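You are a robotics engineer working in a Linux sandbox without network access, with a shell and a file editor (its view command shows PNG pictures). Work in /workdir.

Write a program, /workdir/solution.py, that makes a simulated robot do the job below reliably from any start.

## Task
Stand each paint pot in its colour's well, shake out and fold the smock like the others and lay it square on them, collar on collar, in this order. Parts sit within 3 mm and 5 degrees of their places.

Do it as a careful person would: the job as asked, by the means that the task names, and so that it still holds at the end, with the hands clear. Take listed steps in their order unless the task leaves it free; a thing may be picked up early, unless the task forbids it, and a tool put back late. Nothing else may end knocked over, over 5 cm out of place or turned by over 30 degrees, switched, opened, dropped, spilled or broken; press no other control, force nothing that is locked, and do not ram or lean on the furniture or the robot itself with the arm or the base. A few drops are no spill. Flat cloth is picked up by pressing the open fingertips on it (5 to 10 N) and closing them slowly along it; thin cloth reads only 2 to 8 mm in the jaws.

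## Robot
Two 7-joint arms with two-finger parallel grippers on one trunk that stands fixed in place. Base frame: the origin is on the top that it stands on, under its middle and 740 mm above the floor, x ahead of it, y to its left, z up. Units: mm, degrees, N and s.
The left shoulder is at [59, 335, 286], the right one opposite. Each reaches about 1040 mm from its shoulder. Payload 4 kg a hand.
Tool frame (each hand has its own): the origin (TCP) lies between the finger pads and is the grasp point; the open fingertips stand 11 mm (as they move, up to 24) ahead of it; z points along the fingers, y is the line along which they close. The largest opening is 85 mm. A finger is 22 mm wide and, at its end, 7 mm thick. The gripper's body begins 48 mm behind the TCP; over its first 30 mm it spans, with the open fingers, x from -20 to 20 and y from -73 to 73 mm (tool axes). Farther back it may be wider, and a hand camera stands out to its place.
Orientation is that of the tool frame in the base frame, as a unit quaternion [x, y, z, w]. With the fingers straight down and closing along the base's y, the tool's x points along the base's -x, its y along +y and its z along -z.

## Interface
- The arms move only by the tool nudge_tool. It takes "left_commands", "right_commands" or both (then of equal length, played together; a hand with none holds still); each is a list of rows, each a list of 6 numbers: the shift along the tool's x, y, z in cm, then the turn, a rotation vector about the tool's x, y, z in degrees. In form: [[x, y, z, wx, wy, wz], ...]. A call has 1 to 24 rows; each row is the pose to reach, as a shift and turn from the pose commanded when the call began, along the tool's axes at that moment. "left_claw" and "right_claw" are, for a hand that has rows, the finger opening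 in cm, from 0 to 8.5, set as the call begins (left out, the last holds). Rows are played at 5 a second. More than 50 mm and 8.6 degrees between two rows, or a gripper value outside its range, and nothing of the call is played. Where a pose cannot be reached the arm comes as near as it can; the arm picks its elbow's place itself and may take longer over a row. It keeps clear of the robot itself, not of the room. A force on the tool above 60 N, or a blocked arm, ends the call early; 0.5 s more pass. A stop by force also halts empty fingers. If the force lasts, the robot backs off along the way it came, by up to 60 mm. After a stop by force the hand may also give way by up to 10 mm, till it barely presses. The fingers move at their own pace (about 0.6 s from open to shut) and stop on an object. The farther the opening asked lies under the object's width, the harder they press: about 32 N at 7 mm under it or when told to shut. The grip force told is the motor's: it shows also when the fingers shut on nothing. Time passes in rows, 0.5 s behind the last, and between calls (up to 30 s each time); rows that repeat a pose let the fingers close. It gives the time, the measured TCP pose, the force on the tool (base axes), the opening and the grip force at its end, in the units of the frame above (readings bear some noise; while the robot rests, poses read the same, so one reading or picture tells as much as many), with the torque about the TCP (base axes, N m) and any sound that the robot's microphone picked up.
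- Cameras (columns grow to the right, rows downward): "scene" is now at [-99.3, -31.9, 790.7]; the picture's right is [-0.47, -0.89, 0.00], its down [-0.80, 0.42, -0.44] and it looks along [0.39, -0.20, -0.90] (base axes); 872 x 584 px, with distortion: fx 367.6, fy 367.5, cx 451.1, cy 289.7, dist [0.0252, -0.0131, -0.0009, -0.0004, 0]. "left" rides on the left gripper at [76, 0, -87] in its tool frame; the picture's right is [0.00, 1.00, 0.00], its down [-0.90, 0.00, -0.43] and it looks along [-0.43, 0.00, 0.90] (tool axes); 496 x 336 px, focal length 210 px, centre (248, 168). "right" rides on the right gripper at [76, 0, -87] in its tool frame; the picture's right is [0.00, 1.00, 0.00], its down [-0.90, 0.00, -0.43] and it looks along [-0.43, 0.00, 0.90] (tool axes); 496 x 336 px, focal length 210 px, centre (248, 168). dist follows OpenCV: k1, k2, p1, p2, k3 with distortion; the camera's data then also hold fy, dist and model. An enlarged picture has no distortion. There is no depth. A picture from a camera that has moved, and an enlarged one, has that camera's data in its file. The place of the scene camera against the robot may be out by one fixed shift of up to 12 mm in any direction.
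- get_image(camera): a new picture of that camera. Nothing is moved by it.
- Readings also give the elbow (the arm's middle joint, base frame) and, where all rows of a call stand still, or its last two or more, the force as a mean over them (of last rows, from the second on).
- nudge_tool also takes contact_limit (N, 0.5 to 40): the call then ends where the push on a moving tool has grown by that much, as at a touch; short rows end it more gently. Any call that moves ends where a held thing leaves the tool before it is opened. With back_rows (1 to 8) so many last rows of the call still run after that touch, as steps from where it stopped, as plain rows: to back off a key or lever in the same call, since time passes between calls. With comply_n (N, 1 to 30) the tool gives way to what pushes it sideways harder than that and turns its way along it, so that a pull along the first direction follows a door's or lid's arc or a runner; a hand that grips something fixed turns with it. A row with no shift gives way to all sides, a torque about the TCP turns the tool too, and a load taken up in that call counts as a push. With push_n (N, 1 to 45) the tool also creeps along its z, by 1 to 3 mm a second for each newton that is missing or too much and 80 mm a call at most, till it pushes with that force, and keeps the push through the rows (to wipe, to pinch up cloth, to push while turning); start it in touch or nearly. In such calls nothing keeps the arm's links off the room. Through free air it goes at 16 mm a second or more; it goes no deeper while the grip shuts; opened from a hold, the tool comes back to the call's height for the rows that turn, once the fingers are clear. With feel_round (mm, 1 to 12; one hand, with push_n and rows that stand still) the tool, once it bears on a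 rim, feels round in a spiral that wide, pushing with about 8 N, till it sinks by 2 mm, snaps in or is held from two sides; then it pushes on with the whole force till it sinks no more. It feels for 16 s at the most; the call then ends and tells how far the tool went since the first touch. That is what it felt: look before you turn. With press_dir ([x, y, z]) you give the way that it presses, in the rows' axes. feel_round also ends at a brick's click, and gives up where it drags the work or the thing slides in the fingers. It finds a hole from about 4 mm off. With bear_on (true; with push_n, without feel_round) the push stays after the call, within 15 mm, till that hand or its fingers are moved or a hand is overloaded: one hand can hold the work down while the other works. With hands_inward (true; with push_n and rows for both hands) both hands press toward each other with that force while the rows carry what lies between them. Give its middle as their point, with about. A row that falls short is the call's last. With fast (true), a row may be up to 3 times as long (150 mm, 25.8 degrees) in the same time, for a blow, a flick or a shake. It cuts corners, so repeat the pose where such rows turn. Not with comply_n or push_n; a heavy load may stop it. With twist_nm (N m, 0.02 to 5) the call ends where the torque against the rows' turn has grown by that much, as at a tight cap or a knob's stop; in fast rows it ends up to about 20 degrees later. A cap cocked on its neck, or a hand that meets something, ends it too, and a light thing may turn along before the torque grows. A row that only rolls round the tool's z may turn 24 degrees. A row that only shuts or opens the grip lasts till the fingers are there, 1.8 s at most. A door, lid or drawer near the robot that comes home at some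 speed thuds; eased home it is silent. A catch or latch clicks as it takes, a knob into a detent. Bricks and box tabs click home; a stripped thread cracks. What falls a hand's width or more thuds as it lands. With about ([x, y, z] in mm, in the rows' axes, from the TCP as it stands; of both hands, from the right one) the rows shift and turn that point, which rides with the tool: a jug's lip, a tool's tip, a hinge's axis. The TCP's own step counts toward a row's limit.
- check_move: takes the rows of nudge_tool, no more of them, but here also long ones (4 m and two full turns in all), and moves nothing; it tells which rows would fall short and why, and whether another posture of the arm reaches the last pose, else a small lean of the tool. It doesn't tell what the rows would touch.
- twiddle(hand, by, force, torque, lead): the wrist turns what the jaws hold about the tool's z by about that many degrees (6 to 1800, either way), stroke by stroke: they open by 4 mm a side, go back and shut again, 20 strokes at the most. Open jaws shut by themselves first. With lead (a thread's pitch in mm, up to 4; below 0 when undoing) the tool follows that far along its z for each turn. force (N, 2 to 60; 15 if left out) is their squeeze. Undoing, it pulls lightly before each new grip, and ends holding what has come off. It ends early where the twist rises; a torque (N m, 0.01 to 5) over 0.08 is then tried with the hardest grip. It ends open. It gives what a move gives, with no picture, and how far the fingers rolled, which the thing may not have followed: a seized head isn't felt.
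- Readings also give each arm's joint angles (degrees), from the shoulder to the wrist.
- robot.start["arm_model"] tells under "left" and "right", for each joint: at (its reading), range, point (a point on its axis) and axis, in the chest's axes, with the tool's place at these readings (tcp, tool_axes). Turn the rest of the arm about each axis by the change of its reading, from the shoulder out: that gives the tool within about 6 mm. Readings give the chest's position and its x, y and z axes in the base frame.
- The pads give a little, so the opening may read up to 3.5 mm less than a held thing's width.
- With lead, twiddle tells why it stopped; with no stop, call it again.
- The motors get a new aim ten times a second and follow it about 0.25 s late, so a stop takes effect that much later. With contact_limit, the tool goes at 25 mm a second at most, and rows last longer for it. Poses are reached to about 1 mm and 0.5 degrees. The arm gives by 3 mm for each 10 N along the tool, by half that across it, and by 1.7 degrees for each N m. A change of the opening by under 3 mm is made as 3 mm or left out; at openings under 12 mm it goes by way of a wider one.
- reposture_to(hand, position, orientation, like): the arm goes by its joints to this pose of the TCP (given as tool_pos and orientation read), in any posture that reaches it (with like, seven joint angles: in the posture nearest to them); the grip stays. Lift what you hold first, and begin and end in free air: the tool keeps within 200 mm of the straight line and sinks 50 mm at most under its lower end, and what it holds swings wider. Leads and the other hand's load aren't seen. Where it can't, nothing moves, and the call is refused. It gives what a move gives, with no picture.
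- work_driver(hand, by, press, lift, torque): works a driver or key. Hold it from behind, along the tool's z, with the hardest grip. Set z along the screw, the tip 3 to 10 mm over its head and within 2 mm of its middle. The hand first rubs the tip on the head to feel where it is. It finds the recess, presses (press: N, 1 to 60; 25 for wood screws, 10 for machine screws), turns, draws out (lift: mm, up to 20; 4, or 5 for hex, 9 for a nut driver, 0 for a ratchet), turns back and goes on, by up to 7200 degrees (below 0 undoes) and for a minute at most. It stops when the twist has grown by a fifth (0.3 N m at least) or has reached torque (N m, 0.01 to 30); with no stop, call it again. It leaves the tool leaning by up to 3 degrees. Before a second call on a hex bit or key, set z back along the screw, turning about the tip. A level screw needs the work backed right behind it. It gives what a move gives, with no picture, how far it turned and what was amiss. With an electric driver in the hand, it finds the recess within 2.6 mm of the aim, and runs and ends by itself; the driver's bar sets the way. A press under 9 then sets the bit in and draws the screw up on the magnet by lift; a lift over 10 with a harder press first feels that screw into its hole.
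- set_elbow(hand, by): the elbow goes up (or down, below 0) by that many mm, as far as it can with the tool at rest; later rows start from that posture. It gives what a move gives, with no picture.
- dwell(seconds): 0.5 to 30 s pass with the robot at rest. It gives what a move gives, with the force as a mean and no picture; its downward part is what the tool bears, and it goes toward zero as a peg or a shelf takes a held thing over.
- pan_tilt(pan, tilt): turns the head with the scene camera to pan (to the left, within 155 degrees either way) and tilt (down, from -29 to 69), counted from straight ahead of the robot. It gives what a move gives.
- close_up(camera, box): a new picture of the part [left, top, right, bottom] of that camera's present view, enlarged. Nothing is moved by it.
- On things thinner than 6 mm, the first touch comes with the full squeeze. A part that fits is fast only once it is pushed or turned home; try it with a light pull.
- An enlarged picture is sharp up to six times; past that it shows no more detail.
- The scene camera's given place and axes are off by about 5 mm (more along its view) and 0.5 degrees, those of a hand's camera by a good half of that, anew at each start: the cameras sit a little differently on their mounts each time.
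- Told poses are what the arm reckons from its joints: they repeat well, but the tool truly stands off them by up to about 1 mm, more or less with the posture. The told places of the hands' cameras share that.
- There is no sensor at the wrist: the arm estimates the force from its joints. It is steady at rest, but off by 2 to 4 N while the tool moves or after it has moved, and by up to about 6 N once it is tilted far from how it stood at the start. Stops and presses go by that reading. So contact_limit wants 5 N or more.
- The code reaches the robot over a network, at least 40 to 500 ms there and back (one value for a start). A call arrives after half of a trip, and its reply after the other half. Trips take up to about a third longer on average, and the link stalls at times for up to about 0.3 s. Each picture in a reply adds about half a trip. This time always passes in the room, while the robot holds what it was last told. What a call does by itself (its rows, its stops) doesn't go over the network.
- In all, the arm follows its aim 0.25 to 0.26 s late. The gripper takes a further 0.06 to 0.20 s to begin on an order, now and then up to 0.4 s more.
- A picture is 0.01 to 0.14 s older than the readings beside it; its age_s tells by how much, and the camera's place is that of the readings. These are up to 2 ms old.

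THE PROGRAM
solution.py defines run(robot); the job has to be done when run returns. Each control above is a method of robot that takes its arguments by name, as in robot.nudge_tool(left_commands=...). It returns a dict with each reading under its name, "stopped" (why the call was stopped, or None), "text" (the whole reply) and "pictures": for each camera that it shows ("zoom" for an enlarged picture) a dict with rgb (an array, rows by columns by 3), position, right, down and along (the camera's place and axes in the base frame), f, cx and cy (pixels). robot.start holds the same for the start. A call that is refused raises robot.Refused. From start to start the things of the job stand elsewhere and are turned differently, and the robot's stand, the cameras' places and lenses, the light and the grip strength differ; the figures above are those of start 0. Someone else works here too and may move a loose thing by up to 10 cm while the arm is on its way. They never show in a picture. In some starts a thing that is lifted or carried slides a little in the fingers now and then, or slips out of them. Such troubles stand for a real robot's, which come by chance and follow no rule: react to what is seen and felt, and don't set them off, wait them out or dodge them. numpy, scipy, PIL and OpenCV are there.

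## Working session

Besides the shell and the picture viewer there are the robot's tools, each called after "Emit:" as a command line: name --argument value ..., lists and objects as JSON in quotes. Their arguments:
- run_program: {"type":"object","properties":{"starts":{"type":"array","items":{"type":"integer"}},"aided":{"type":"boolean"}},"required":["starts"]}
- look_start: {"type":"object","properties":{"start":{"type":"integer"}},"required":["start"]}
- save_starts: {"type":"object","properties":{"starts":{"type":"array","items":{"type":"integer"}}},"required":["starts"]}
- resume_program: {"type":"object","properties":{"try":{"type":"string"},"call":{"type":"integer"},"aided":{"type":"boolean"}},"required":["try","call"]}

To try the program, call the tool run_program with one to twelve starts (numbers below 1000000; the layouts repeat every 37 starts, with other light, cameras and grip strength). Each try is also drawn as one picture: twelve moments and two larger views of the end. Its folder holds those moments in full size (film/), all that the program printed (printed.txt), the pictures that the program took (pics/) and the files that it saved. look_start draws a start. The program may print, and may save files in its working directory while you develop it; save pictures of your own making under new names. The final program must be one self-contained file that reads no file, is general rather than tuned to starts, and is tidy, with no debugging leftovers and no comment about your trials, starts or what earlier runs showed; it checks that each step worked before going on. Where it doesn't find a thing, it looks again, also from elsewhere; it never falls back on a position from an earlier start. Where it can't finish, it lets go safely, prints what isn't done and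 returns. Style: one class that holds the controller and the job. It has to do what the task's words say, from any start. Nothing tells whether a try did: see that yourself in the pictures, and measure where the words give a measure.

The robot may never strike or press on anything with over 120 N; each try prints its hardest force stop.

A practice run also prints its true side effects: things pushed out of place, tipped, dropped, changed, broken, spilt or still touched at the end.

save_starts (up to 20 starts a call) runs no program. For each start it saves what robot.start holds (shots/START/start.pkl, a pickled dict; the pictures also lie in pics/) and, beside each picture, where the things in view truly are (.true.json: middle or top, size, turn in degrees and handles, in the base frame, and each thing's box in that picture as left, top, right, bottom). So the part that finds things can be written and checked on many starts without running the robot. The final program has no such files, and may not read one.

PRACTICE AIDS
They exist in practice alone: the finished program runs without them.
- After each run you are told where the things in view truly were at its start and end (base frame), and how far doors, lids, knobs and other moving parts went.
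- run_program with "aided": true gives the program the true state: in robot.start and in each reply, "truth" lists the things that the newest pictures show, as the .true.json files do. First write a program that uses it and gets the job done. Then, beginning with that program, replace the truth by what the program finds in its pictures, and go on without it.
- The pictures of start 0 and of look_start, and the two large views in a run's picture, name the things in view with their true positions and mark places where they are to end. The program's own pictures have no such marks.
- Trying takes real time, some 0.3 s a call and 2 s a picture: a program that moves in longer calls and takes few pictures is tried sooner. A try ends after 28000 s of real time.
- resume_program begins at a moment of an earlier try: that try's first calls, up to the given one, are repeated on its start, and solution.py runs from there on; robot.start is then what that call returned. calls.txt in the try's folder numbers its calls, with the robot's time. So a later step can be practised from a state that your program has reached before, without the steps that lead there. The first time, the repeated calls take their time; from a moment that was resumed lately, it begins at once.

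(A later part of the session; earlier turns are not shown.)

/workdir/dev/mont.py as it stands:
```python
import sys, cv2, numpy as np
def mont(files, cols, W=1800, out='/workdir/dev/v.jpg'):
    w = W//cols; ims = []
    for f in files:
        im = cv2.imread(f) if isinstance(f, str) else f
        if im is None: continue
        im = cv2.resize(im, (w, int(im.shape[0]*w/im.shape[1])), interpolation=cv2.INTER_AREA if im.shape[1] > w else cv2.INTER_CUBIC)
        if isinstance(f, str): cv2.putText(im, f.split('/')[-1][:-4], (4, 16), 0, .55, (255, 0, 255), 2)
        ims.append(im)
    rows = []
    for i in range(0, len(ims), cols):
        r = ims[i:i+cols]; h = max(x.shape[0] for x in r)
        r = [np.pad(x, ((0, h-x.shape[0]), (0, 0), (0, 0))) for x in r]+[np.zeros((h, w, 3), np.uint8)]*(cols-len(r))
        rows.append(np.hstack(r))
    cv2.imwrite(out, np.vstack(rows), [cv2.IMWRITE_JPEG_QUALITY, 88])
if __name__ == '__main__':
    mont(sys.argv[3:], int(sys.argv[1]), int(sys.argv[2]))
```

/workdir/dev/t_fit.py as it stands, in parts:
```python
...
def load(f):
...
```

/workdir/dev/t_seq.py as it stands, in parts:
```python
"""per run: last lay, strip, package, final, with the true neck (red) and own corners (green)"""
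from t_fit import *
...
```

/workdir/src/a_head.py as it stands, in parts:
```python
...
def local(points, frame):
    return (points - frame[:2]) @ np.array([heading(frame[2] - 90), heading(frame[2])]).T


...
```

```bash
cd /workdir; sed -n 252,283p src/d_cloth.py; cat dev/t_final.py; cat dev/t_trap.py; cat dev/show.py; cat dev/t_steps.py
```

```text
        self.put_down()

    def side_grips(self, cells, frame, side):
        """The pinches at one side's hem corner and on top of its sleeve."""
        flat = local(cells, frame) * [side, 1]
        corner = flat[((flat @ [1, -1]) - 3 * np.maximum(norm(flat - HALF_OUTLINE[1]) - 50, 0)).argmax()]
        corner = placed(flat[norm(flat - corner) < 28].mean(0) * [side, 1], frame)
        normal = heading(55)
        for lateral in range(SLEEVE_GRIP, 140, -5):
            seam = np.array([lateral, np.interp(lateral, *HALF_OUTLINE[[5, 4]].T)])
            strip = flat[(abs((flat - seam) @ across(normal)) < 5) & (norm(flat - seam) < 40)]
            seam = placed((seam + (((strip - seam) @ normal).max(initial=-40) - 8) * normal) * [side, 1], frame)
            if self.on_table(seam, 22):
                break
        return {'left': (lifted(corner, 7), frame[2] - 90 * side), 'right': (lifted(seam, 7), frame[2] - 55 * side)}

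    def lay_side(self, frame):
        """Shakes out the smock that is held by one side, draws it in over the table's edge and folds that side in.

        True if the whole length of that side was stretched between the hands.
        """
        left, right, depth = self.bench()
        rise = np.array([0, abs(local(self.where('right')[:2], frame)[0]) - 138])
        middle = np.clip(right + 251, left - 205, left - 183)
        held = self.shake_out(middle, rise, 370)
        if held:
            span, yaws = held[0] - 16, held[1]
            fold = max(-355, -depth)
            self.follow([self.carry(40, 230 + rise, span, middle, yaws), self.carry(-170, 200 + rise, span, middle, yaws),
                         self.carry(fold, 95 + 1.3 * rise, span, middle, yaws)], step=35)
            flap = rise + [28, 0]
            self.follow([self.carry(fold, 48 + rise, span, middle, yaws, -5),
from t_fit import *
np.set_printoptions(precision=0,suppress=True,linewidth=200)
for pat in sys.argv[1:]:
  for f in sorted(glob.glob('/workdir/runs/'+pat+'/*_final.pkl')):
    j,p=load(f); n=int(f.split('/')[-1].split('_')[0])
    ms=[m for m in glob.glob(f.rsplit('/',1)[0]+'/memo_*') if int(m.split('_')[-1][:-4])<n]
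    pile=pickle.load(open(max(ms,key=lambda m:int(m.split('_')[-1][:-4])),'rb'))['pile']
    points,_,patches=j.cloth_patches(p,68)
    flat=local(points[patches[0]],pile)
    rows=[flat[abs(flat[:,1]-y)<3,0] for y in range(-85,100,5)]
    sides=np.array([[r.max(initial=0),-r.min(initial=0)] for r in rows])
    mid=sides[:,0]-sides[:,1]
    print(f[14:-10],'over',np.r_[flat.max(0),-flat.min(0)]-np.tile(FOLDED/2,2),'median',np.median(sides,0)-94.5,'bulge',sides.max(0)-np.median(sides,0),'turn %.1f'%np.degrees(np.polyfit(range(-85,100,5),mid/2,1)[0]),'pile',pile)
from t_fit import *
for pat in sys.argv[1:]:
  for f in sorted(glob.glob('/workdir/runs/'+pat+'/*_final.pkl')):
    j,p=load(f); n=int(f.split('/')[-1].split('_')[0])
    ms=[m for m in glob.glob(f.rsplit('/',1)[0]+'/memo_*') if int(m.split('_')[-1][:-4])<n]
    pile=pickle.load(open(max(ms,key=lambda m:int(m.split('_')[-1][:-4])),'rb'))['pile']
    points,_,patches=j.cloth_patches(p,68)
    flat=local(points[patches[0]],pile)
    e=sides(flat,range(-85,100,5)); w=e.sum(1)
    (c,size,a)=cv2.minAreaRect(flat.astype(np.float32))
    print(f[14:-10],'w fold %.0f mid %.0f max %.0f'%(w[:4].mean(),w[16:20].mean(),w.max()),'rect',np.sort(size).round(),'fill %.2f'%(len(flat)*9/np.prod(np.add(size,3))), 'angle %.1f'%((a+45)%90-45))
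"""montage of a run's kept pictures: ortho views for hand pictures, crops for scene pictures"""
from t_fit import *
ims=[]
for pat in sys.argv[3:]:
  for f in sorted(glob.glob('/workdir/runs/'+pat+'.pkl')):
    if 'memo' in f: continue
    j,p=load(f)
    name=f.split('runs/')[1][:-4].replace('_start','/')
    sm=[t for t in p['truth'] or [] if 'own_corners' in t]
    if p['rgb'].shape[1]==872:
        hands=np.mean([p['state'][h+'_tool_pos'] for h in HANDS],0) if 'one' not in f else np.array(p['state']['right_tool_pos'])
        c=project(p,hands-[0,0,40]).astype(int); x=np.clip(c[0]-140,0,872-280); y=np.clip(c[1]-140,0,584-280)
        im=cv2.resize(p['rgb'][y:y+280,x:x+280,::-1],(550,550),interpolation=cv2.INTER_CUBIC)
    elif p.get('raw'):
        im=np.pad(p['rgb'][...,::-1],((80,80),(0,0),(0,0))).copy()
    else:
        z=p.get('z',8)
        c=p.get('centre')
        if c is None:
            points,known,patches=j.cloth_patches(p,8,j.pile) if 'pile' not in f else (None,None,None)
            c=points[patches[0]].mean(0) if patches else j.pile[:2]
        reach=p.get('reach',280)
        im,px=view(j,p,np.array(c),reach,z,reach/275)
        for t in sm:
            for a in px(np.array(t['own_corners'])[:,:2]): cv2.circle(im,tuple(a),4,(0,255,0),1)
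        for a in px(np.array(p.get('marks',np.zeros((0,2))))): cv2.circle(im,tuple(a),3,(0,0,255),-1)
        for k in range(0,2*reach,100): cv2.line(im,(int(k*275/reach),544),(int(k*275/reach),550),(255,0,0),2)
    if sm: name+=f" z{sm[0]['top_z']:.0f}"
    cv2.putText(im,name,(4,22),0,.7,(255,0,255),2); ims.append(im)
mont(ims,int(sys.argv[1]),int(sys.argv[2]))
"""for each start: the last lay, strip, package and final picture of the first attempt"""
from t_fit import *
import re
ims=[]
for s in sys.argv[2].split(','):
    d=f'/workdir/runs/{sys.argv[1]}_start{s}/'
    L=open(d+'log.txt').read().split('\n')
    n=0; got=[]; last=None
    for l in L:
        m=re.match(r'\[(\d+)\] get_image',l)
        if m: n=int(m.group(1))
        if l.startswith('NOTE fit'): last=n
        if l.startswith('NOTE folded') and len(got)<3:
            if not got: got.append(last)
            got.append(n)
        if l.startswith('NOTE overhang'): got.append(n); break
    for k,n in enumerate(got):
        f=glob.glob(d+f'{n:03d}_*.pkl')[0]
        j,p=load(f)
        reach=[260,240,150,150][k]
        im,px=view(j,p,np.array(p['centre']),reach,p['z'],reach/275)
        cv2.putText(im,f'{s}/{n}',(4,22),0,.7,(255,0,255),2); ims.append(im)
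    ims+=[ims[-1]*0]*(4-len(got))
mont(ims,4,int(sys.argv[3]))
```

```bash
cd /workdir; cat src/a_head.py
```

```text
"""Stand the paint pots in their wells, then shake out, fold and stack the smock.

Lengths are in mm and angles in degrees, in the robot's base frame. A hand pose is
[x, y, z, yaw, lean x, lean y]: the point of the shut fingertips, the heading of the
camera side with the fingers down, and the way the fingers then swing from the vertical.
"""
import itertools

import cv2
import numpy as np
from scipy.interpolate import CubicHermiteSpline
from scipy.optimize import least_squares
from scipy.spatial.transform import Rotation

HANDS = ('left', 'right')
OTHER = {'left': 'right', 'right': 'left'}

# The robot
UPPER_ARM, FOREARM, WRIST_TO_TIP, TCP_TO_TIP, PAD_TO_TIP = 421, 314, 334, 24, 12
CAMERA_FROM_TIP = np.array([76., 0., -111.])
HAND_BALLS = np.array([[0, 0, -20, 22], [0, 0, -60, 40], [0, 0, -110, 42], [72, 0, -111, 32], [45, 0, -160, 50]])
ARM_RADIUS, ARM_GAP = 48, 45
CLEAR_ROWS = 0.57   # share of a hand camera's rows that the fingers never cover

# The pots and their holder
COLOURS = ('red', 'orange', 'green', 'blue', 'black')
POT_RADIUS, POT_HEIGHT, LID_RADIUS, LID_HEIGHT = 17.5, 45, 18.7, 10.5
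HOLE_RADIUS, RING_RADIUS, BOARD_TOP, WELL_FLOOR, HOLDER_TOP = 18.2, 24, 9, 17.5, 27
HOLDER = np.array([176, 120])
PAD_HEIGHT = 39     # where the pads grip a standing pot, over its foot
CARRY_HEIGHT = 105

# The smocks. Points on one are given from the middle of its hem: to the side, then toward the collar.
HALF_OUTLINE = np.array([[0, 0], [160, 0], [158, 255], [190, 228], [245, 300], [140, 373], [52, 422], [0, 412]])
FOLDED, PILE_BOARD, PILE_TOP, NECK_ON_PILE = np.array([189, 229]), np.array([220, 270]), 51, 107
PACKAGE = np.array([180, 211])  # the size to fold to: it spreads to that of the others when it is laid on them
HEM_WIDTH = 158     # the hem is folded narrower, so that it stays hidden under the top layer
ATTEMPTS = 4
NECK_HALF_WIDTH = 47
SHOULDERS = 320     # where the folded sides are followed, from the hem
SLEEVE_GRIP = 195   # how far to the side a sleeve is pinched


def heading(angle):
    return np.array([np.cos(np.radians(angle)), np.sin(np.radians(angle))])


def bearing(vector):
    return np.degrees(np.arctan2(vector[1], vector[0]))


def wrap(angle):
    return (angle + 180) % 360 - 180


def across(vector):
    return np.array([-vector[1], vector[0]])


def norm(vector):
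    return np.linalg.norm(vector, axis=-1)


def placed(points, frame):
    """Plane points from a frame [x, y, heading], whose second axis has that heading, in the base frame."""
    return frame[:2] + np.asarray(points) @ [heading(frame[2] - 90), heading(frame[2])]


def local(points, frame):
    return (points - frame[:2]) @ np.array([heading(frame[2] - 90), heading(frame[2])]).T


def pose(point, z, yaw, lean=(0, 0)):
    return np.array([point[0], point[1], z, yaw, lean[0], lean[1]], float)


def swing(lean):
    return Rotation.from_rotvec([lean[1], -lean[0], 0], degrees=True).as_matrix()


def axes(p):
    """The tool's axes at a pose, as the columns of a matrix."""
    c, s = heading(p[3])
    return swing(p[4:]) @ np.array([[c, s, 0], [s, -c, 0], [0, 0, -1]])


def pose_of(tip, frame):
    """The pose with these tool axes and this fingertip point."""
    flat = norm(frame[:2, 2])
    lean = frame[:2, 2] / max(flat, 1e-9) * np.degrees(np.arctan2(flat, -frame[2, 2]))
    return pose(tip, tip[2], bearing(swing(lean).T @ frame[:, 0]), lean)


def hand_points(p, opening):
    """The points that stand out most on a hand with this opening."""
    half = opening / 2
    points = [[x, side * y, z] for side in (-1, 1) for x, y, z in (
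        (-11, half + 3, -1), (11, half + 3, -1), (0, half + 14, -9), (-11, half + 14, -9), (11, half + 14, -9),
        (0, half + 22, -35), (-14, half + 32, -48), (14, half + 32, -48), (0, 60, -72),
        (95, 20, -99), (60, 20, -99), (-55, 20, -106), (80, 45, -150))]
    return p[:3] + points @ axes(p).T


def outside(points, frame, size):
    """How far plane points lie outside an oblong about a frame's origin."""
    return (abs(local(points, frame)) - size / 2).max(-1)


def lifted(points, z):
    points = np.asarray(points, float)
    return np.concatenate([points, np.full(points.shape[:-1] + (1,), float(z))], -1)


def project(picture, points):
    """Pixel places of points in space; far outside the picture for those it can't show."""
    rays = np.asarray(points, float) - picture['position']
    depth = np.maximum(rays @ picture['along'], 1e-3)
    x, y = rays @ picture['right'] / depth, rays @ picture['down'] / depth
    r2 = np.minimum(x * x + y * y, 3)
    k1, k2, p1, p2, k3 = picture.get('dist', np.zeros(5))
    gain = 1 + k1 * r2 + k2 * r2 ** 2 + k3 * r2 ** 3
    x, y = np.clip(x, -5, 5), np.clip(y, -5, 5)
    x, y = x * gain + 2 * p1 * x * y + p2 * (r2 + 2 * x * x), y * gain + p1 * (r2 + 2 * y * y) + 2 * p2 * x * y
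    return np.stack([picture['cx'] + picture['f'] * x, picture['cy'] + picture.get('fy', picture['f']) * y], -1)


def sample(picture, points):
    """Colours at a grid of points in space, with the table's colour as 1; NaN where unseen."""
    uv = project(picture, points).astype(np.float32)
    return cv2.remap(picture['tones'], uv[..., 0], uv[..., 1], cv2.INTER_LINEAR,
                     borderMode=cv2.BORDER_CONSTANT, borderValue=(np.nan,) * 3)


def grid(centre, reach, step):
    """A square grid of plane points; x grows with the row and y with the column."""
    line = np.arange(-reach, reach + step / 2, step)
    return np.stack(np.meshgrid(centre[0] + line, centre[1] + line, indexing='ij'), -1)


def coloured(tones, name):
    """Mask of the samples that have a material's colour."""
    r, g, b = np.moveaxis(tones, -1, 0)
    if name == 'red':
        return (g < 0.5 * r) & (b < 0.55 * r) & (b > 0.7 * g) & (r > 0.35)
    if name == 'orange':
        return (g < 0.64 * r) & (b < 0.34 * r) & (b < 0.68 * g) & (r > 0.45)
    if name == 'green':
        return (r < 0.82 * g) & (b < 0.8 * g) & (g > 0.2)
    if name == 'blue':
        return (r < 0.72 * b) & (g < 0.76 * b) & (b > 0.35)
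    if name == 'black':
        return (r < 0.58) & (g < 0.48) & (b < 0.52) & (np.ptp(tones, axis=-1) < 0.16)
    if name == 'beech':
        return (g > 0.53 * r) & (g < 0.72 * r) & (b >= 0.34 * r) & (b < 0.58 * r) & (r > 0.7)
    if name == 'wood':
        return (g > 0.53 * r) & (g < 0.88 * r) & (b >= 0.34 * r) & (b < 0.78 * r)
    return (abs(r - g) < 0.04 * g) & (abs(b - g) < 0.08 * g) & (g > 0.45)


def painted(tones, colour):
    """Whether samples of a pot show this colour and no other; glare may hide black."""
    return all((coloured(tones, name).mean() > 0.25) == (name == colour) for name in COLOURS if name != 'black')


def disc(radius):
    line = np.arange(-int(radius), int(radius) + 1)
    return (np.hypot(line[:, None], line) <= radius).astype(np.uint8)


def tidy(mask, close, opening):
    """Bridges gaps and drops specks of these radii (in cells)."""
    mask = cv2.morphologyEx(mask.astype(np.uint8), cv2.MORPH_CLOSE, disc(close))
    return cv2.morphologyEx(mask, cv2.MORPH_OPEN, disc(opening)) > 0


def yellow(tones):
    """Mask of the cloth in a grid of colours; against wood it has to be the stronger in colour."""
    r, g, b = np.moveaxis(tones, -1, 0)
    strength = 1 - 2 * b / (r + g + 1e-3)
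    wood = cv2.dilate(tidy((strength > 0.16) & (strength < 0.45), 0, 3).astype(np.uint8), disc(3))
    return (strength > 0.31 + 0.16 * wood) & (g > 0.64 * r) & (g < 0.98 * r) & (r > 0.2)


def blobs(mask):
    """The connected parts of a mask, with their holes filled, the largest first."""
    outlines = cv2.findContours(mask.astype(np.uint8), cv2.RETR_EXTERNAL, cv2.CHAIN_APPROX_NONE)[0]
    outlines = sorted(outlines, key=cv2.contourArea, reverse=True)[:8]
    return [cv2.drawContours(np.zeros(mask.shape, np.uint8), [o], 0, 1, -1) > 0 for o in outlines]


def rim(mask):
    return mask & (cv2.erode(mask.astype(np.uint8), disc(1)) == 0)


def climb(score, starts, steps, halvings=4):
    """The best of some rows of parameters, improved in ever smaller steps, and its score."""
    starts = np.asarray(starts, float)
    best = starts[score(starts).argmax()]
    moves = np.array(list(itertools.product((0, -1, 1), repeat=len(best)))) * steps
    for _ in range(60):
        scores = score(best + moves)
        best = best + moves[scores.argmax()]
        if scores.argmax() == 0:
            moves, halvings = moves / 2, halvings - 1
            if halvings < 0:
                break
    return best, scores.max()


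def contrast(picture, points, normals, palest=np.inf):
    """How clearly the picture shows an edge along each row of points in space, where the inside isn't too pale."""
    steps = [norm(np.log((sample(picture, points + gap * normals) + 0.05)
                         / (sample(picture, points - gap * normals) + 0.05))) for gap in (0.4, 1, 2.5)]
    inside = sample(picture, points - 1.5 * normals).min(-1) < palest
    return (inside * np.tanh(np.nan_to_num(steps) * 1.5)).mean((0, 2))


def fit_circle(picture, guess, reach, radii, free_height=False):
    """Middle and contrast of level circles about one point within reach of a guess."""
    normals = np.tile(lifted(heading(np.arange(0, 360, 7.5)).T, 0), (len(radii), 1))
    outline = np.repeat(radii, 48)[:, None] * normals
    return climb(lambda middles: contrast(picture, middles[:, None] + outline, normals),
                 lifted(grid(guess, reach, 1).reshape(-1, 2), guess[2]), [0.5, 0.5, 4 * free_height])


def fit_held_pot(picture, foot, frame):
    """Shift (along x and z of a frame) from its expected foot, and contrast, of a pot that is gripped along y."""
    lid, base = (lifted(heading(angles).T, 0) for angles in (np.r_[130:231:5], np.r_[-50:51:5]))
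    outline = np.vstack([LID_RADIUS * lid + [0, 0, POT_HEIGHT - 0.5], POT_RADIUS * base + [0, 0, 0.5]]) @ frame.T
    normals = np.vstack([lid, base]) @ frame.T

    def score(shifts):
        points = foot + (shifts @ frame[:, ::2].T)[:, None] + outline
        return contrast(picture, points, normals, 0.6) - abs(shifts) @ [1 / 100, 1 / 45]

    return climb(score, list(itertools.product(range(-9, 10), range(-14, 10))), [0.5, 0.5])


def fit_lying_pot(picture, guess):
    """Middle, heading of the lid and contrast of a lying pot that is seen from above."""
    along = np.linspace(-POT_HEIGHT / 2 + 2, POT_HEIGHT / 2 - 1.5, 16)
    radii = np.where(along > POT_HEIGHT / 2 - LID_HEIGHT, LID_RADIUS, POT_RADIUS)
    arc = heading(np.linspace(25, 155, 8)).T
    outline = np.vstack([np.c_[along, side * radii, 0 * along + 2, np.tile([0, side, 0], (16, 1))] for side in (-1, 1)]
                        + [np.c_[np.full(8, end * POT_HEIGHT / 2), radius * arc, np.tile([end, 0, 0], (8, 1))]
                           for end, radius in ((-1, POT_RADIUS - 1), (1, LID_RADIUS - 1))])

    def score(pots):
        turns = Rotation.from_euler('z', pots[:, 3:], degrees=True).as_matrix().transpose(0, 2, 1)
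        return contrast(picture, pots[:, None, :3] + outline[:, :3] @ turns, outline[:, 3:] @ turns)

    starts = [[*point, LID_RADIUS, angle] for point in grid(guess, 6, 3).reshape(-1, 2) for angle in range(0, 180, 9)]
    first = climb(score, starts, [1, 1, 3, 3])
    return max(first, climb(score, [first[0] + [0, 0, 0, 180]], [1, 1, 3, 3]), key=lambda fit: fit[1])


def smock_distance(points):
    """How far points in a smock's own frame lie outside (or, below 0, inside) its flat outline."""
    points = np.stack([abs(points[..., 0]), points[..., 1]], -1)[..., None, :]
    starts, edges = HALF_OUTLINE[:-1], np.diff(HALF_OUTLINE, axis=0)
    offsets = points - starts
    shares = np.clip((offsets * edges).sum(-1) / (edges ** 2).sum(-1), 0, 1)
    rising = offsets[..., 1] / np.where(edges[:, 1], edges[:, 1], 1e-9)
    crossings = ((rising >= 0) & (rising < 1) & (rising * edges[:, 0] > offsets[..., 0])).sum(-1)
    return norm(offsets - shares[..., None] * edges).min(-1) * (1 - 2 * (crossings % 2))


def mirrored(points, offset, angle):
    """Plane points mirrored in the line that lies this far along a heading, and their distance past it."""
    normal = np.moveaxis(heading(angle), 0, -1)
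    past = (points * normal).sum(-1) - offset
    return points - 2 * past[..., None] * normal, past


def fit_smock(outline, crease):
    """Fits a smock with one fold to outline points; gives its frame, the fold (offset, heading) and the misfit."""
    middle = outline.mean(0)
    outline = outline[::max(1, len(outline) // 110)] - middle
    distances = smock_distance(grid((0, 230), 600, 3)).astype(np.float32)

    def score(shapes):
        x, y, turn, offset, angle = shapes.T[..., None]
        images, past = mirrored(outline, offset, angle)
        c, s = heading(turn)
        layers = []
        for dx, dy in ((p[..., 0] - x, p[..., 1] - y) for p in (outline, images)):
            row, column = (((600 + d) / 3).astype(np.float32) for d in (dx * s - dy * c, dx * c + dy * s))
            layers.append(cv2.remap(distances, column, row, cv2.INTER_LINEAR, borderMode=cv2.BORDER_REPLICATE))
        return -np.minimum(abs(np.maximum(np.minimum(*layers), past)), 22).mean(-1)

    fits = []
    offset, angle = crease[0] - middle @ heading(crease[1]), crease[1]
    for sector in range(0, 360, 60):
        starts = [[*(heading(angle) * (offset - depth) + heading(angle + 90) * aside), turn, offset, angle]
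                  for turn in range(sector, sector + 60, 6) for depth in range(0, 240, 15) for aside in range(-60, 61, 20)]
        fits.append(climb(score, starts, [6, 6, 3, 4, 2], 2))
    (x, y, turn, offset, angle), fit = max(fits, key=lambda fit: fit[1])
    return np.r_[middle + [x, y] - 230 * heading(turn), turn], (offset + middle @ heading(angle), angle), -fit


def sleeve_misfit(outline, frame, side):
    """How far one sleeve of a smock that is fitted to an outline lies from that outline."""
    sleeve = placed(np.linspace(HALF_OUTLINE[3:5], HALF_OUTLINE[4:6], 6).reshape(-1, 2) * [side, 1], frame)
    return norm(sleeve[:, None] - outline).min(1).mean()


def straight_side(cells, rough):
    """Offset and heading of the side of a patch that faces about along a heading."""
    angles = rough + np.arange(-12, 12.1, 0.5)
    angle = angles[np.percentile((cells - cells.mean(0)) @ heading(angles), 99, axis=0).argmin()]
    return (cells @ heading(angle)).max(), angle


def outline_of(points, known, cloth):
    """The points round a patch, but for those where it goes on out of sight."""
    row, column = cv2.findContours(cloth.astype(np.uint8), cv2.RETR_EXTERNAL, cv2.CHAIN_APPROX_NONE)[0][0][:, 0, ::-1].T
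    clear = cv2.erode(known.astype(np.uint8), disc(2))[row, column] > 0
    return points[row[clear], column[clear]]


def neck_middle(cells, frame, side):
    """The middle of the neck of a smock that lies along a frame, told by the neck's tip on one side."""
    flat = local(cells, frame) * [side, 1] - [NECK_HALF_WIDTH, 0]
    flat = flat[abs(flat[:, 0]) < 32]
    return placed(flat[flat[:, 1] > flat[:, 1].max() - 4].mean(0) * [side, 1], frame) if len(flat) else frame[:2] + np.nan


def seams(picture, frame):
    """How much a folded smock shows of the dark lines of a neckband at the end that its frame points to."""
    tones = sample(picture, lifted(placed(grid((0, 0), 45, 1) * [1, 0.6] + [0, 68], frame), PILE_TOP))
    light = cv2.blur(np.nan_to_num(tones[..., 0]), (1, 5))
    lines = cv2.morphologyEx(light, cv2.MORPH_BLACKHAT, np.ones((1, 13), np.uint8))
    plain = cv2.erode(yellow(tones).astype(np.uint8), disc(6))
    return (plain * lines).mean()


def find_collar(picture, frame, height):
    """Where in its frame a folded smock's neck lies, by the dark arc of the front seam, and how clear that is."""
    arc = 58 * heading(np.linspace(200, 340, 29)).T
    necks = grid((0, NECK_ON_PILE), 60, 2).reshape(-1, 2)
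    inner, seam, outer = (
        np.log(np.nan_to_num(sample(picture, lifted(placed(necks[:, None] + scale * arc, frame), height))[..., 0], nan=1) + 0.05)
        for scale in (0.9, 1, 1.1))
    darkness = 100 * np.clip(np.minimum(inner, outer) - seam, -0.05, 0.1).mean(1)
    return necks[darkness.argmax()], darkness.max()


def patch_tones(picture, frame, middle, reach, height):
    """Colours over an oblong that is given in a frame."""
    return sample(picture, lifted(placed(grid((0, 0), 1, 1 / 30) * reach + middle, frame), height))


def paint(tones):
    """Mask of the paint spots, which only a smock's front has."""
    r, g, b = np.moveaxis(tones, -1, 0)
    return (g < 0.62 * r) | (g > r) | (b > 0.62 * g)


def wrinkles(tones):
    """How strongly creases shade the cloth, in percent."""
    light = np.log(np.nan_to_num(tones[..., 0], nan=1) + 0.02)
    light[cv2.dilate(paint(tones).astype(np.uint8), disc(4)) > 0] = np.median(light)
    return 100 * np.percentile(abs(cv2.GaussianBlur(light, (0, 0), 1.5) - cv2.GaussianBlur(light, (0, 0), 6)), 98)


def steered(first, last, side):
    """Frames that take a board, pushed square on a long edge, as near to a frame as gentle bends allow."""
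    way = last[:2] - first[:2]
    normals = [side * heading(frame[2] + 90) for frame in (first, last)]
    straight, length = bearing(sum(normals)), norm(way)
    end = first[:2] + length * heading(straight + np.clip(wrap(bearing(way) - straight), -length / 45, length / 45))
    curve = CubicHermiteSpline([0, 1], [first[:2], end], length * np.array(normals))
    return [np.r_[curve(share), wrap(bearing(side * curve(share, 1)) - 90)] for share in np.linspace(0, 1, int(length / 48) + 2)]


def sides(flat, rows):
    """How far a patch, given in its own frame, reaches to either side at some distances along it."""
    rows = [flat[abs(flat[:, 1] - along) < 3, 0] for along in rows]
    return np.array([[row.max(initial=0), -row.min(initial=0)] for row in rows])


def boxed(cells, rough):
    """The frame (at the middle of its low end, about along a heading) and the width and length of an oblong patch."""
    frame = np.r_[cells.mean(0), rough]
    for _ in range(3):
        flat = local(cells, frame)
        rows = np.linspace(*np.percentile(flat[:, 1], [8, 85]), 20)
        slope, middle = np.polyfit(rows, sides(flat, rows) @ [0.5, -0.5], 1)
        frame = np.r_[placed([middle, 0], frame), frame[2] - np.degrees(np.arctan(slope))]
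    flat = local(cells, frame)
    end = flat[abs(flat[:, 0]) < 20, 1].min(initial=0)
    size = np.ptp(np.percentile(flat[:, 0], [2, 98])) / 0.96, flat[:, 1].max() - end
    return np.r_[placed([0, end], frame), frame[2]], np.array(size)
```

```bash
cd /workdir/dev; python show.py 3 1800 '046_start*/*_final'
```

```text
(no output)
```

View /workdir/dev/v.jpg

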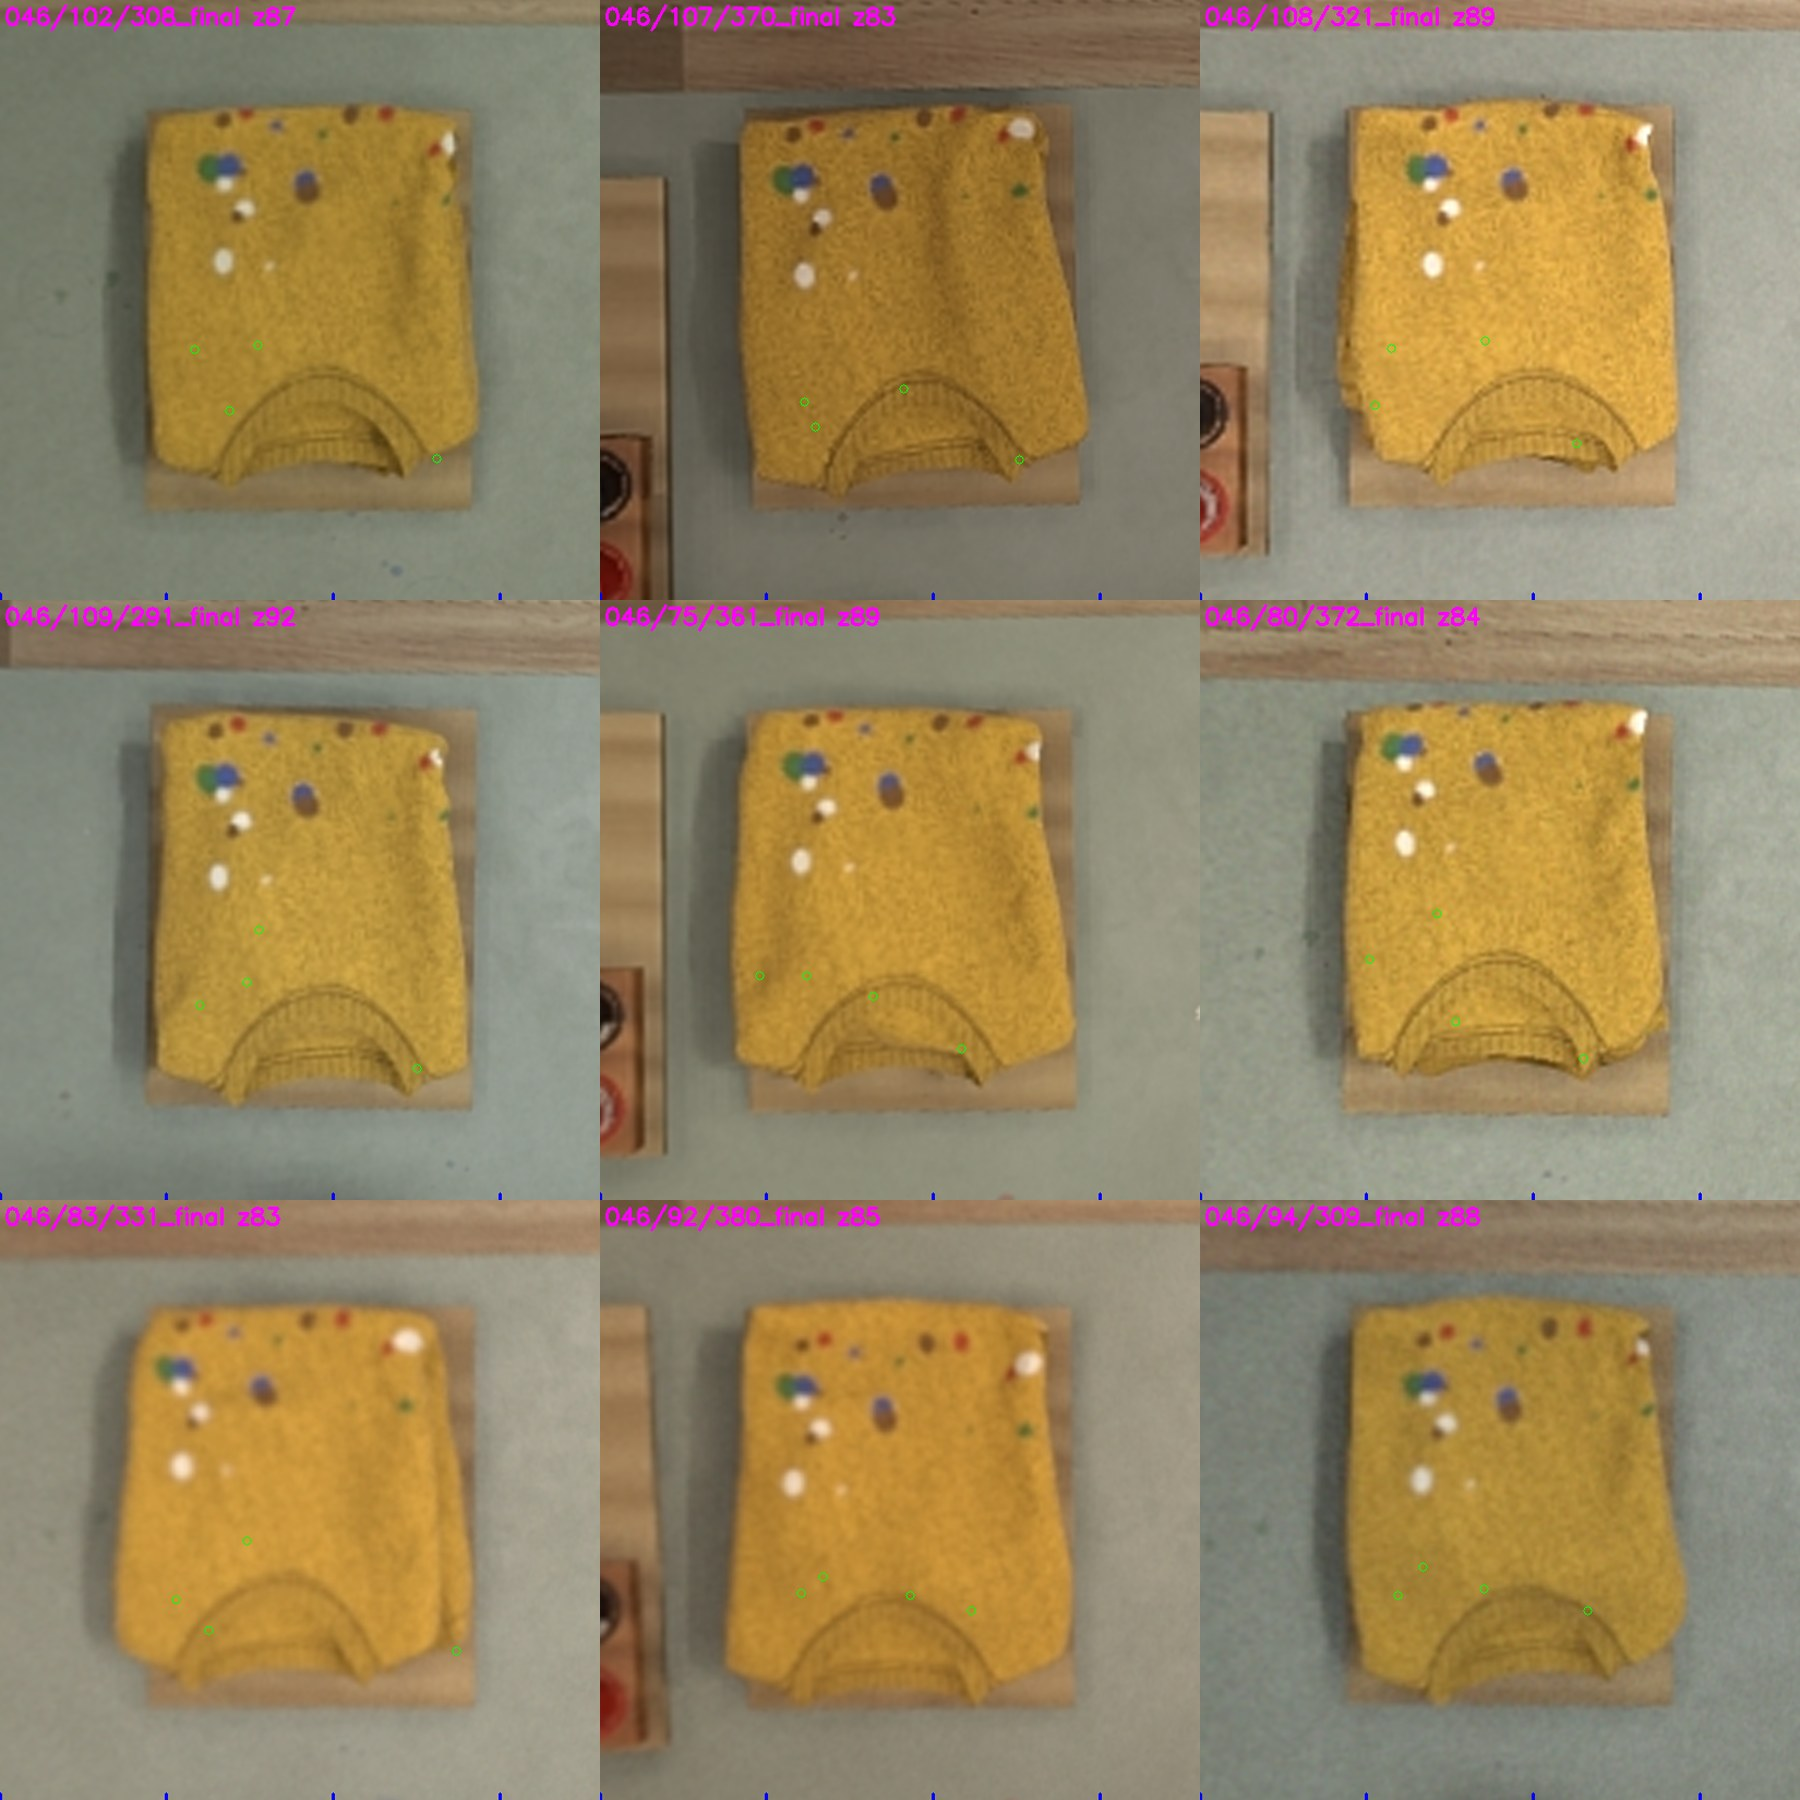

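```bash
cd /workdir/dev; python show.py 5 2000 '046_start96/*_smock' '046_start105/*_smock'; cp v.jpg v1.jpg; python show.py 5 2000 '046_start82/*_smock' '046_start80/*_smock'; cp v.jpg v2.jpg
```

```text
(no output)
```

View /workdir/dev/v1.jpg

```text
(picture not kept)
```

View /workdir/dev/v2.jpg

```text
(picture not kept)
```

```bash
cd /workdir/dev; cat t_fit.py; cat > t_trail.py <<'E'
from t_fit import *
ims=[]
for f in sorted(glob.glob('/workdir/runs/'+sys.argv[1]+'/*_trail.pkl')):
    j,p=load(f)
    im=cv2.resize(p['rgb'][...,::-1],(550,550))
    sm=[t for t in p['truth'] or [] if 'own_corners' in t]
    s=f.split('start')[1].split('/')[0]
    if sm:
        print(s, 'true neck', local(np.array(sm[0]['neck'][:2]),p['frame']).round(), 'edges',p['edges'].round())
    cv2.putText(im,s,(4,22),0,.7,(255,0,255),2); ims.append(im)
mont(ims,5,1800)
E
python t_trail.py '046_*'; cp v.jpg v1.jpg; python t_steps.py 046 83,92,94,107,108 1600; cp v.jpg v2.jpg; python t_trap.py '046_*'
```

```text
import sys,glob,pickle,time
sys.path.insert(0,'/workdir/dev')
from job import *
from mont import mont
np.set_printoptions(precision=0,suppress=True,linewidth=200)
def load(f):
    p=pickle.load(open(f,'rb'))
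    run=f.rsplit('/',1)[0]
    memos=sorted(glob.glob(run+'/memo_*.pkl'))
    j=Job.__new__(Job); j.__dict__.update(pickle.load(open(memos[-1],'rb'))); j.state=p['state']
    cam='right'
    t=cv2.GaussianBlur(p['rgb'].astype(np.float32),(0,0),.7)/p['table'][cam]
    if p['rgb'].shape[:2]==(336,496) and abs(p['f']-210)<15: t[int(CLEAR_ROWS*len(t)):]=np.nan
    p['tones']=t
    return j,p
def view(j,p,centre,reach=330,z=8,step=1.2):
    a=np.arange(reach,-reach,-step)
    pts=centre+a[:,None,None]*j.forward+a[None,:,None]*j.leftward
    uv=project(p,lifted(pts,z)).astype(np.float32)
    im=cv2.remap(p['rgb'][...,::-1],uv[...,0],uv[...,1],cv2.INTER_CUBIC)
    px=lambda q:np.stack([(reach-(q-centre)@j.leftward)/step,(reach-(q-centre)@j.forward)/step],-1).round().astype(np.int32)
    return im,px
def dense(P,n=12):
    return np.vstack([np.linspace(a,b,n) for a,b in zip(P,np.roll(P,-1,0))])
FULL=np.vstack([HALF_OUTLINE,HALF_OUTLINE[::-1]*[-1,1]])
if __name__=='__main__':
    ims=[]
    for pat in sys.argv[3:]:
      for f in sorted(glob.glob('/workdir/runs/'+pat+'.pkl')):
        j,p=load(f)
        points,known,patches=j.cloth_patches(p,8,j.pile); cloth=patches[0]
        t=time.time()
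        o=outline_of(points,known,cloth)
        frame,crease,misfit=fit_smock(o,long_sides(points[cloth]))
        print(f[14:],frame,np.array(crease),round(misfit,1),round(time.time()-t,1),'area',cloth.sum()*9//100)
        im,px=view(j,p,points[cloth].mean(0))
        q=placed(dense(FULL),frame); m,past=mirrored(q,*crease); q=np.where(past[:,None]>0,m,q)
        for a in px(o): cv2.circle(im,tuple(a),1,(255,0,0),-1)
        for a in px(q): cv2.circle(im,tuple(a),2,(0,0,255),-1)
        for t in p['truth'] or []:
            if 'own_corners' in t:
                for a in px(np.array(t['own_corners'])[:,:2]): cv2.circle(im,tuple(a),5,(0,255,0),2)
        cv2.putText(im,f.split('runs/')[1][:-4].replace('_start','/')+f' {misfit:.1f}',(4,22),0,.7,(255,0,255),2); ims.append(im)
    mont(ims,int(sys.argv[1]),int(sys.argv[2]))
102 true neck [  5. 418.] edges [89. 89.]
107 true neck [-11. 420.] edges [94. 91.]
108 true neck [  6. 410.] edges [93. 92.]
109 true neck [  8. 422.] edges [85. 86.]
75 true neck [  3. 418.] edges [88. 88.]
80 true neck [  6. 413.] edges [88. 89.]
83 true neck [ -2. 420.] edges [91. 90.]
92 true neck [ -6. 427.] edges [92. 89.]
94 true neck [ 20. 416.] edges [91. 89.]
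046_start102/308 w fold 188 mid 193 max 197 rect [198. 222.] fill 0.91 angle 3.0
046_start107/370 w fold 186 mid 198 max 204 rect [203. 235.] fill 0.87 angle 4.6
046_start108/321 w fold 183 mid 198 max 201 rect [201. 227.] fill 0.88 angle 2.3
046_start109/291 w fold 166 mid 183 max 189 rect [189. 234.] fill 0.89 angle 0.0
046_start75/361 w fold 176 mid 196 max 201 rect [201. 225.] fill 0.88 angle 0.0
046_start80/372 w fold 173 mid 189 max 191 rect [192. 223.] fill 0.89 angle 1.5
046_start83/331 w fold 186 mid 206 max 213 rect [213. 228.] fill 0.87 angle 0.0
046_start92/380 w fold 172 mid 195 max 204 rect [204. 240.] fill 0.90 angle 0.0
046_start94/309 w fold 183 mid 194 max 201 rect [202. 238.] fill 0.88 angle 6.7
```

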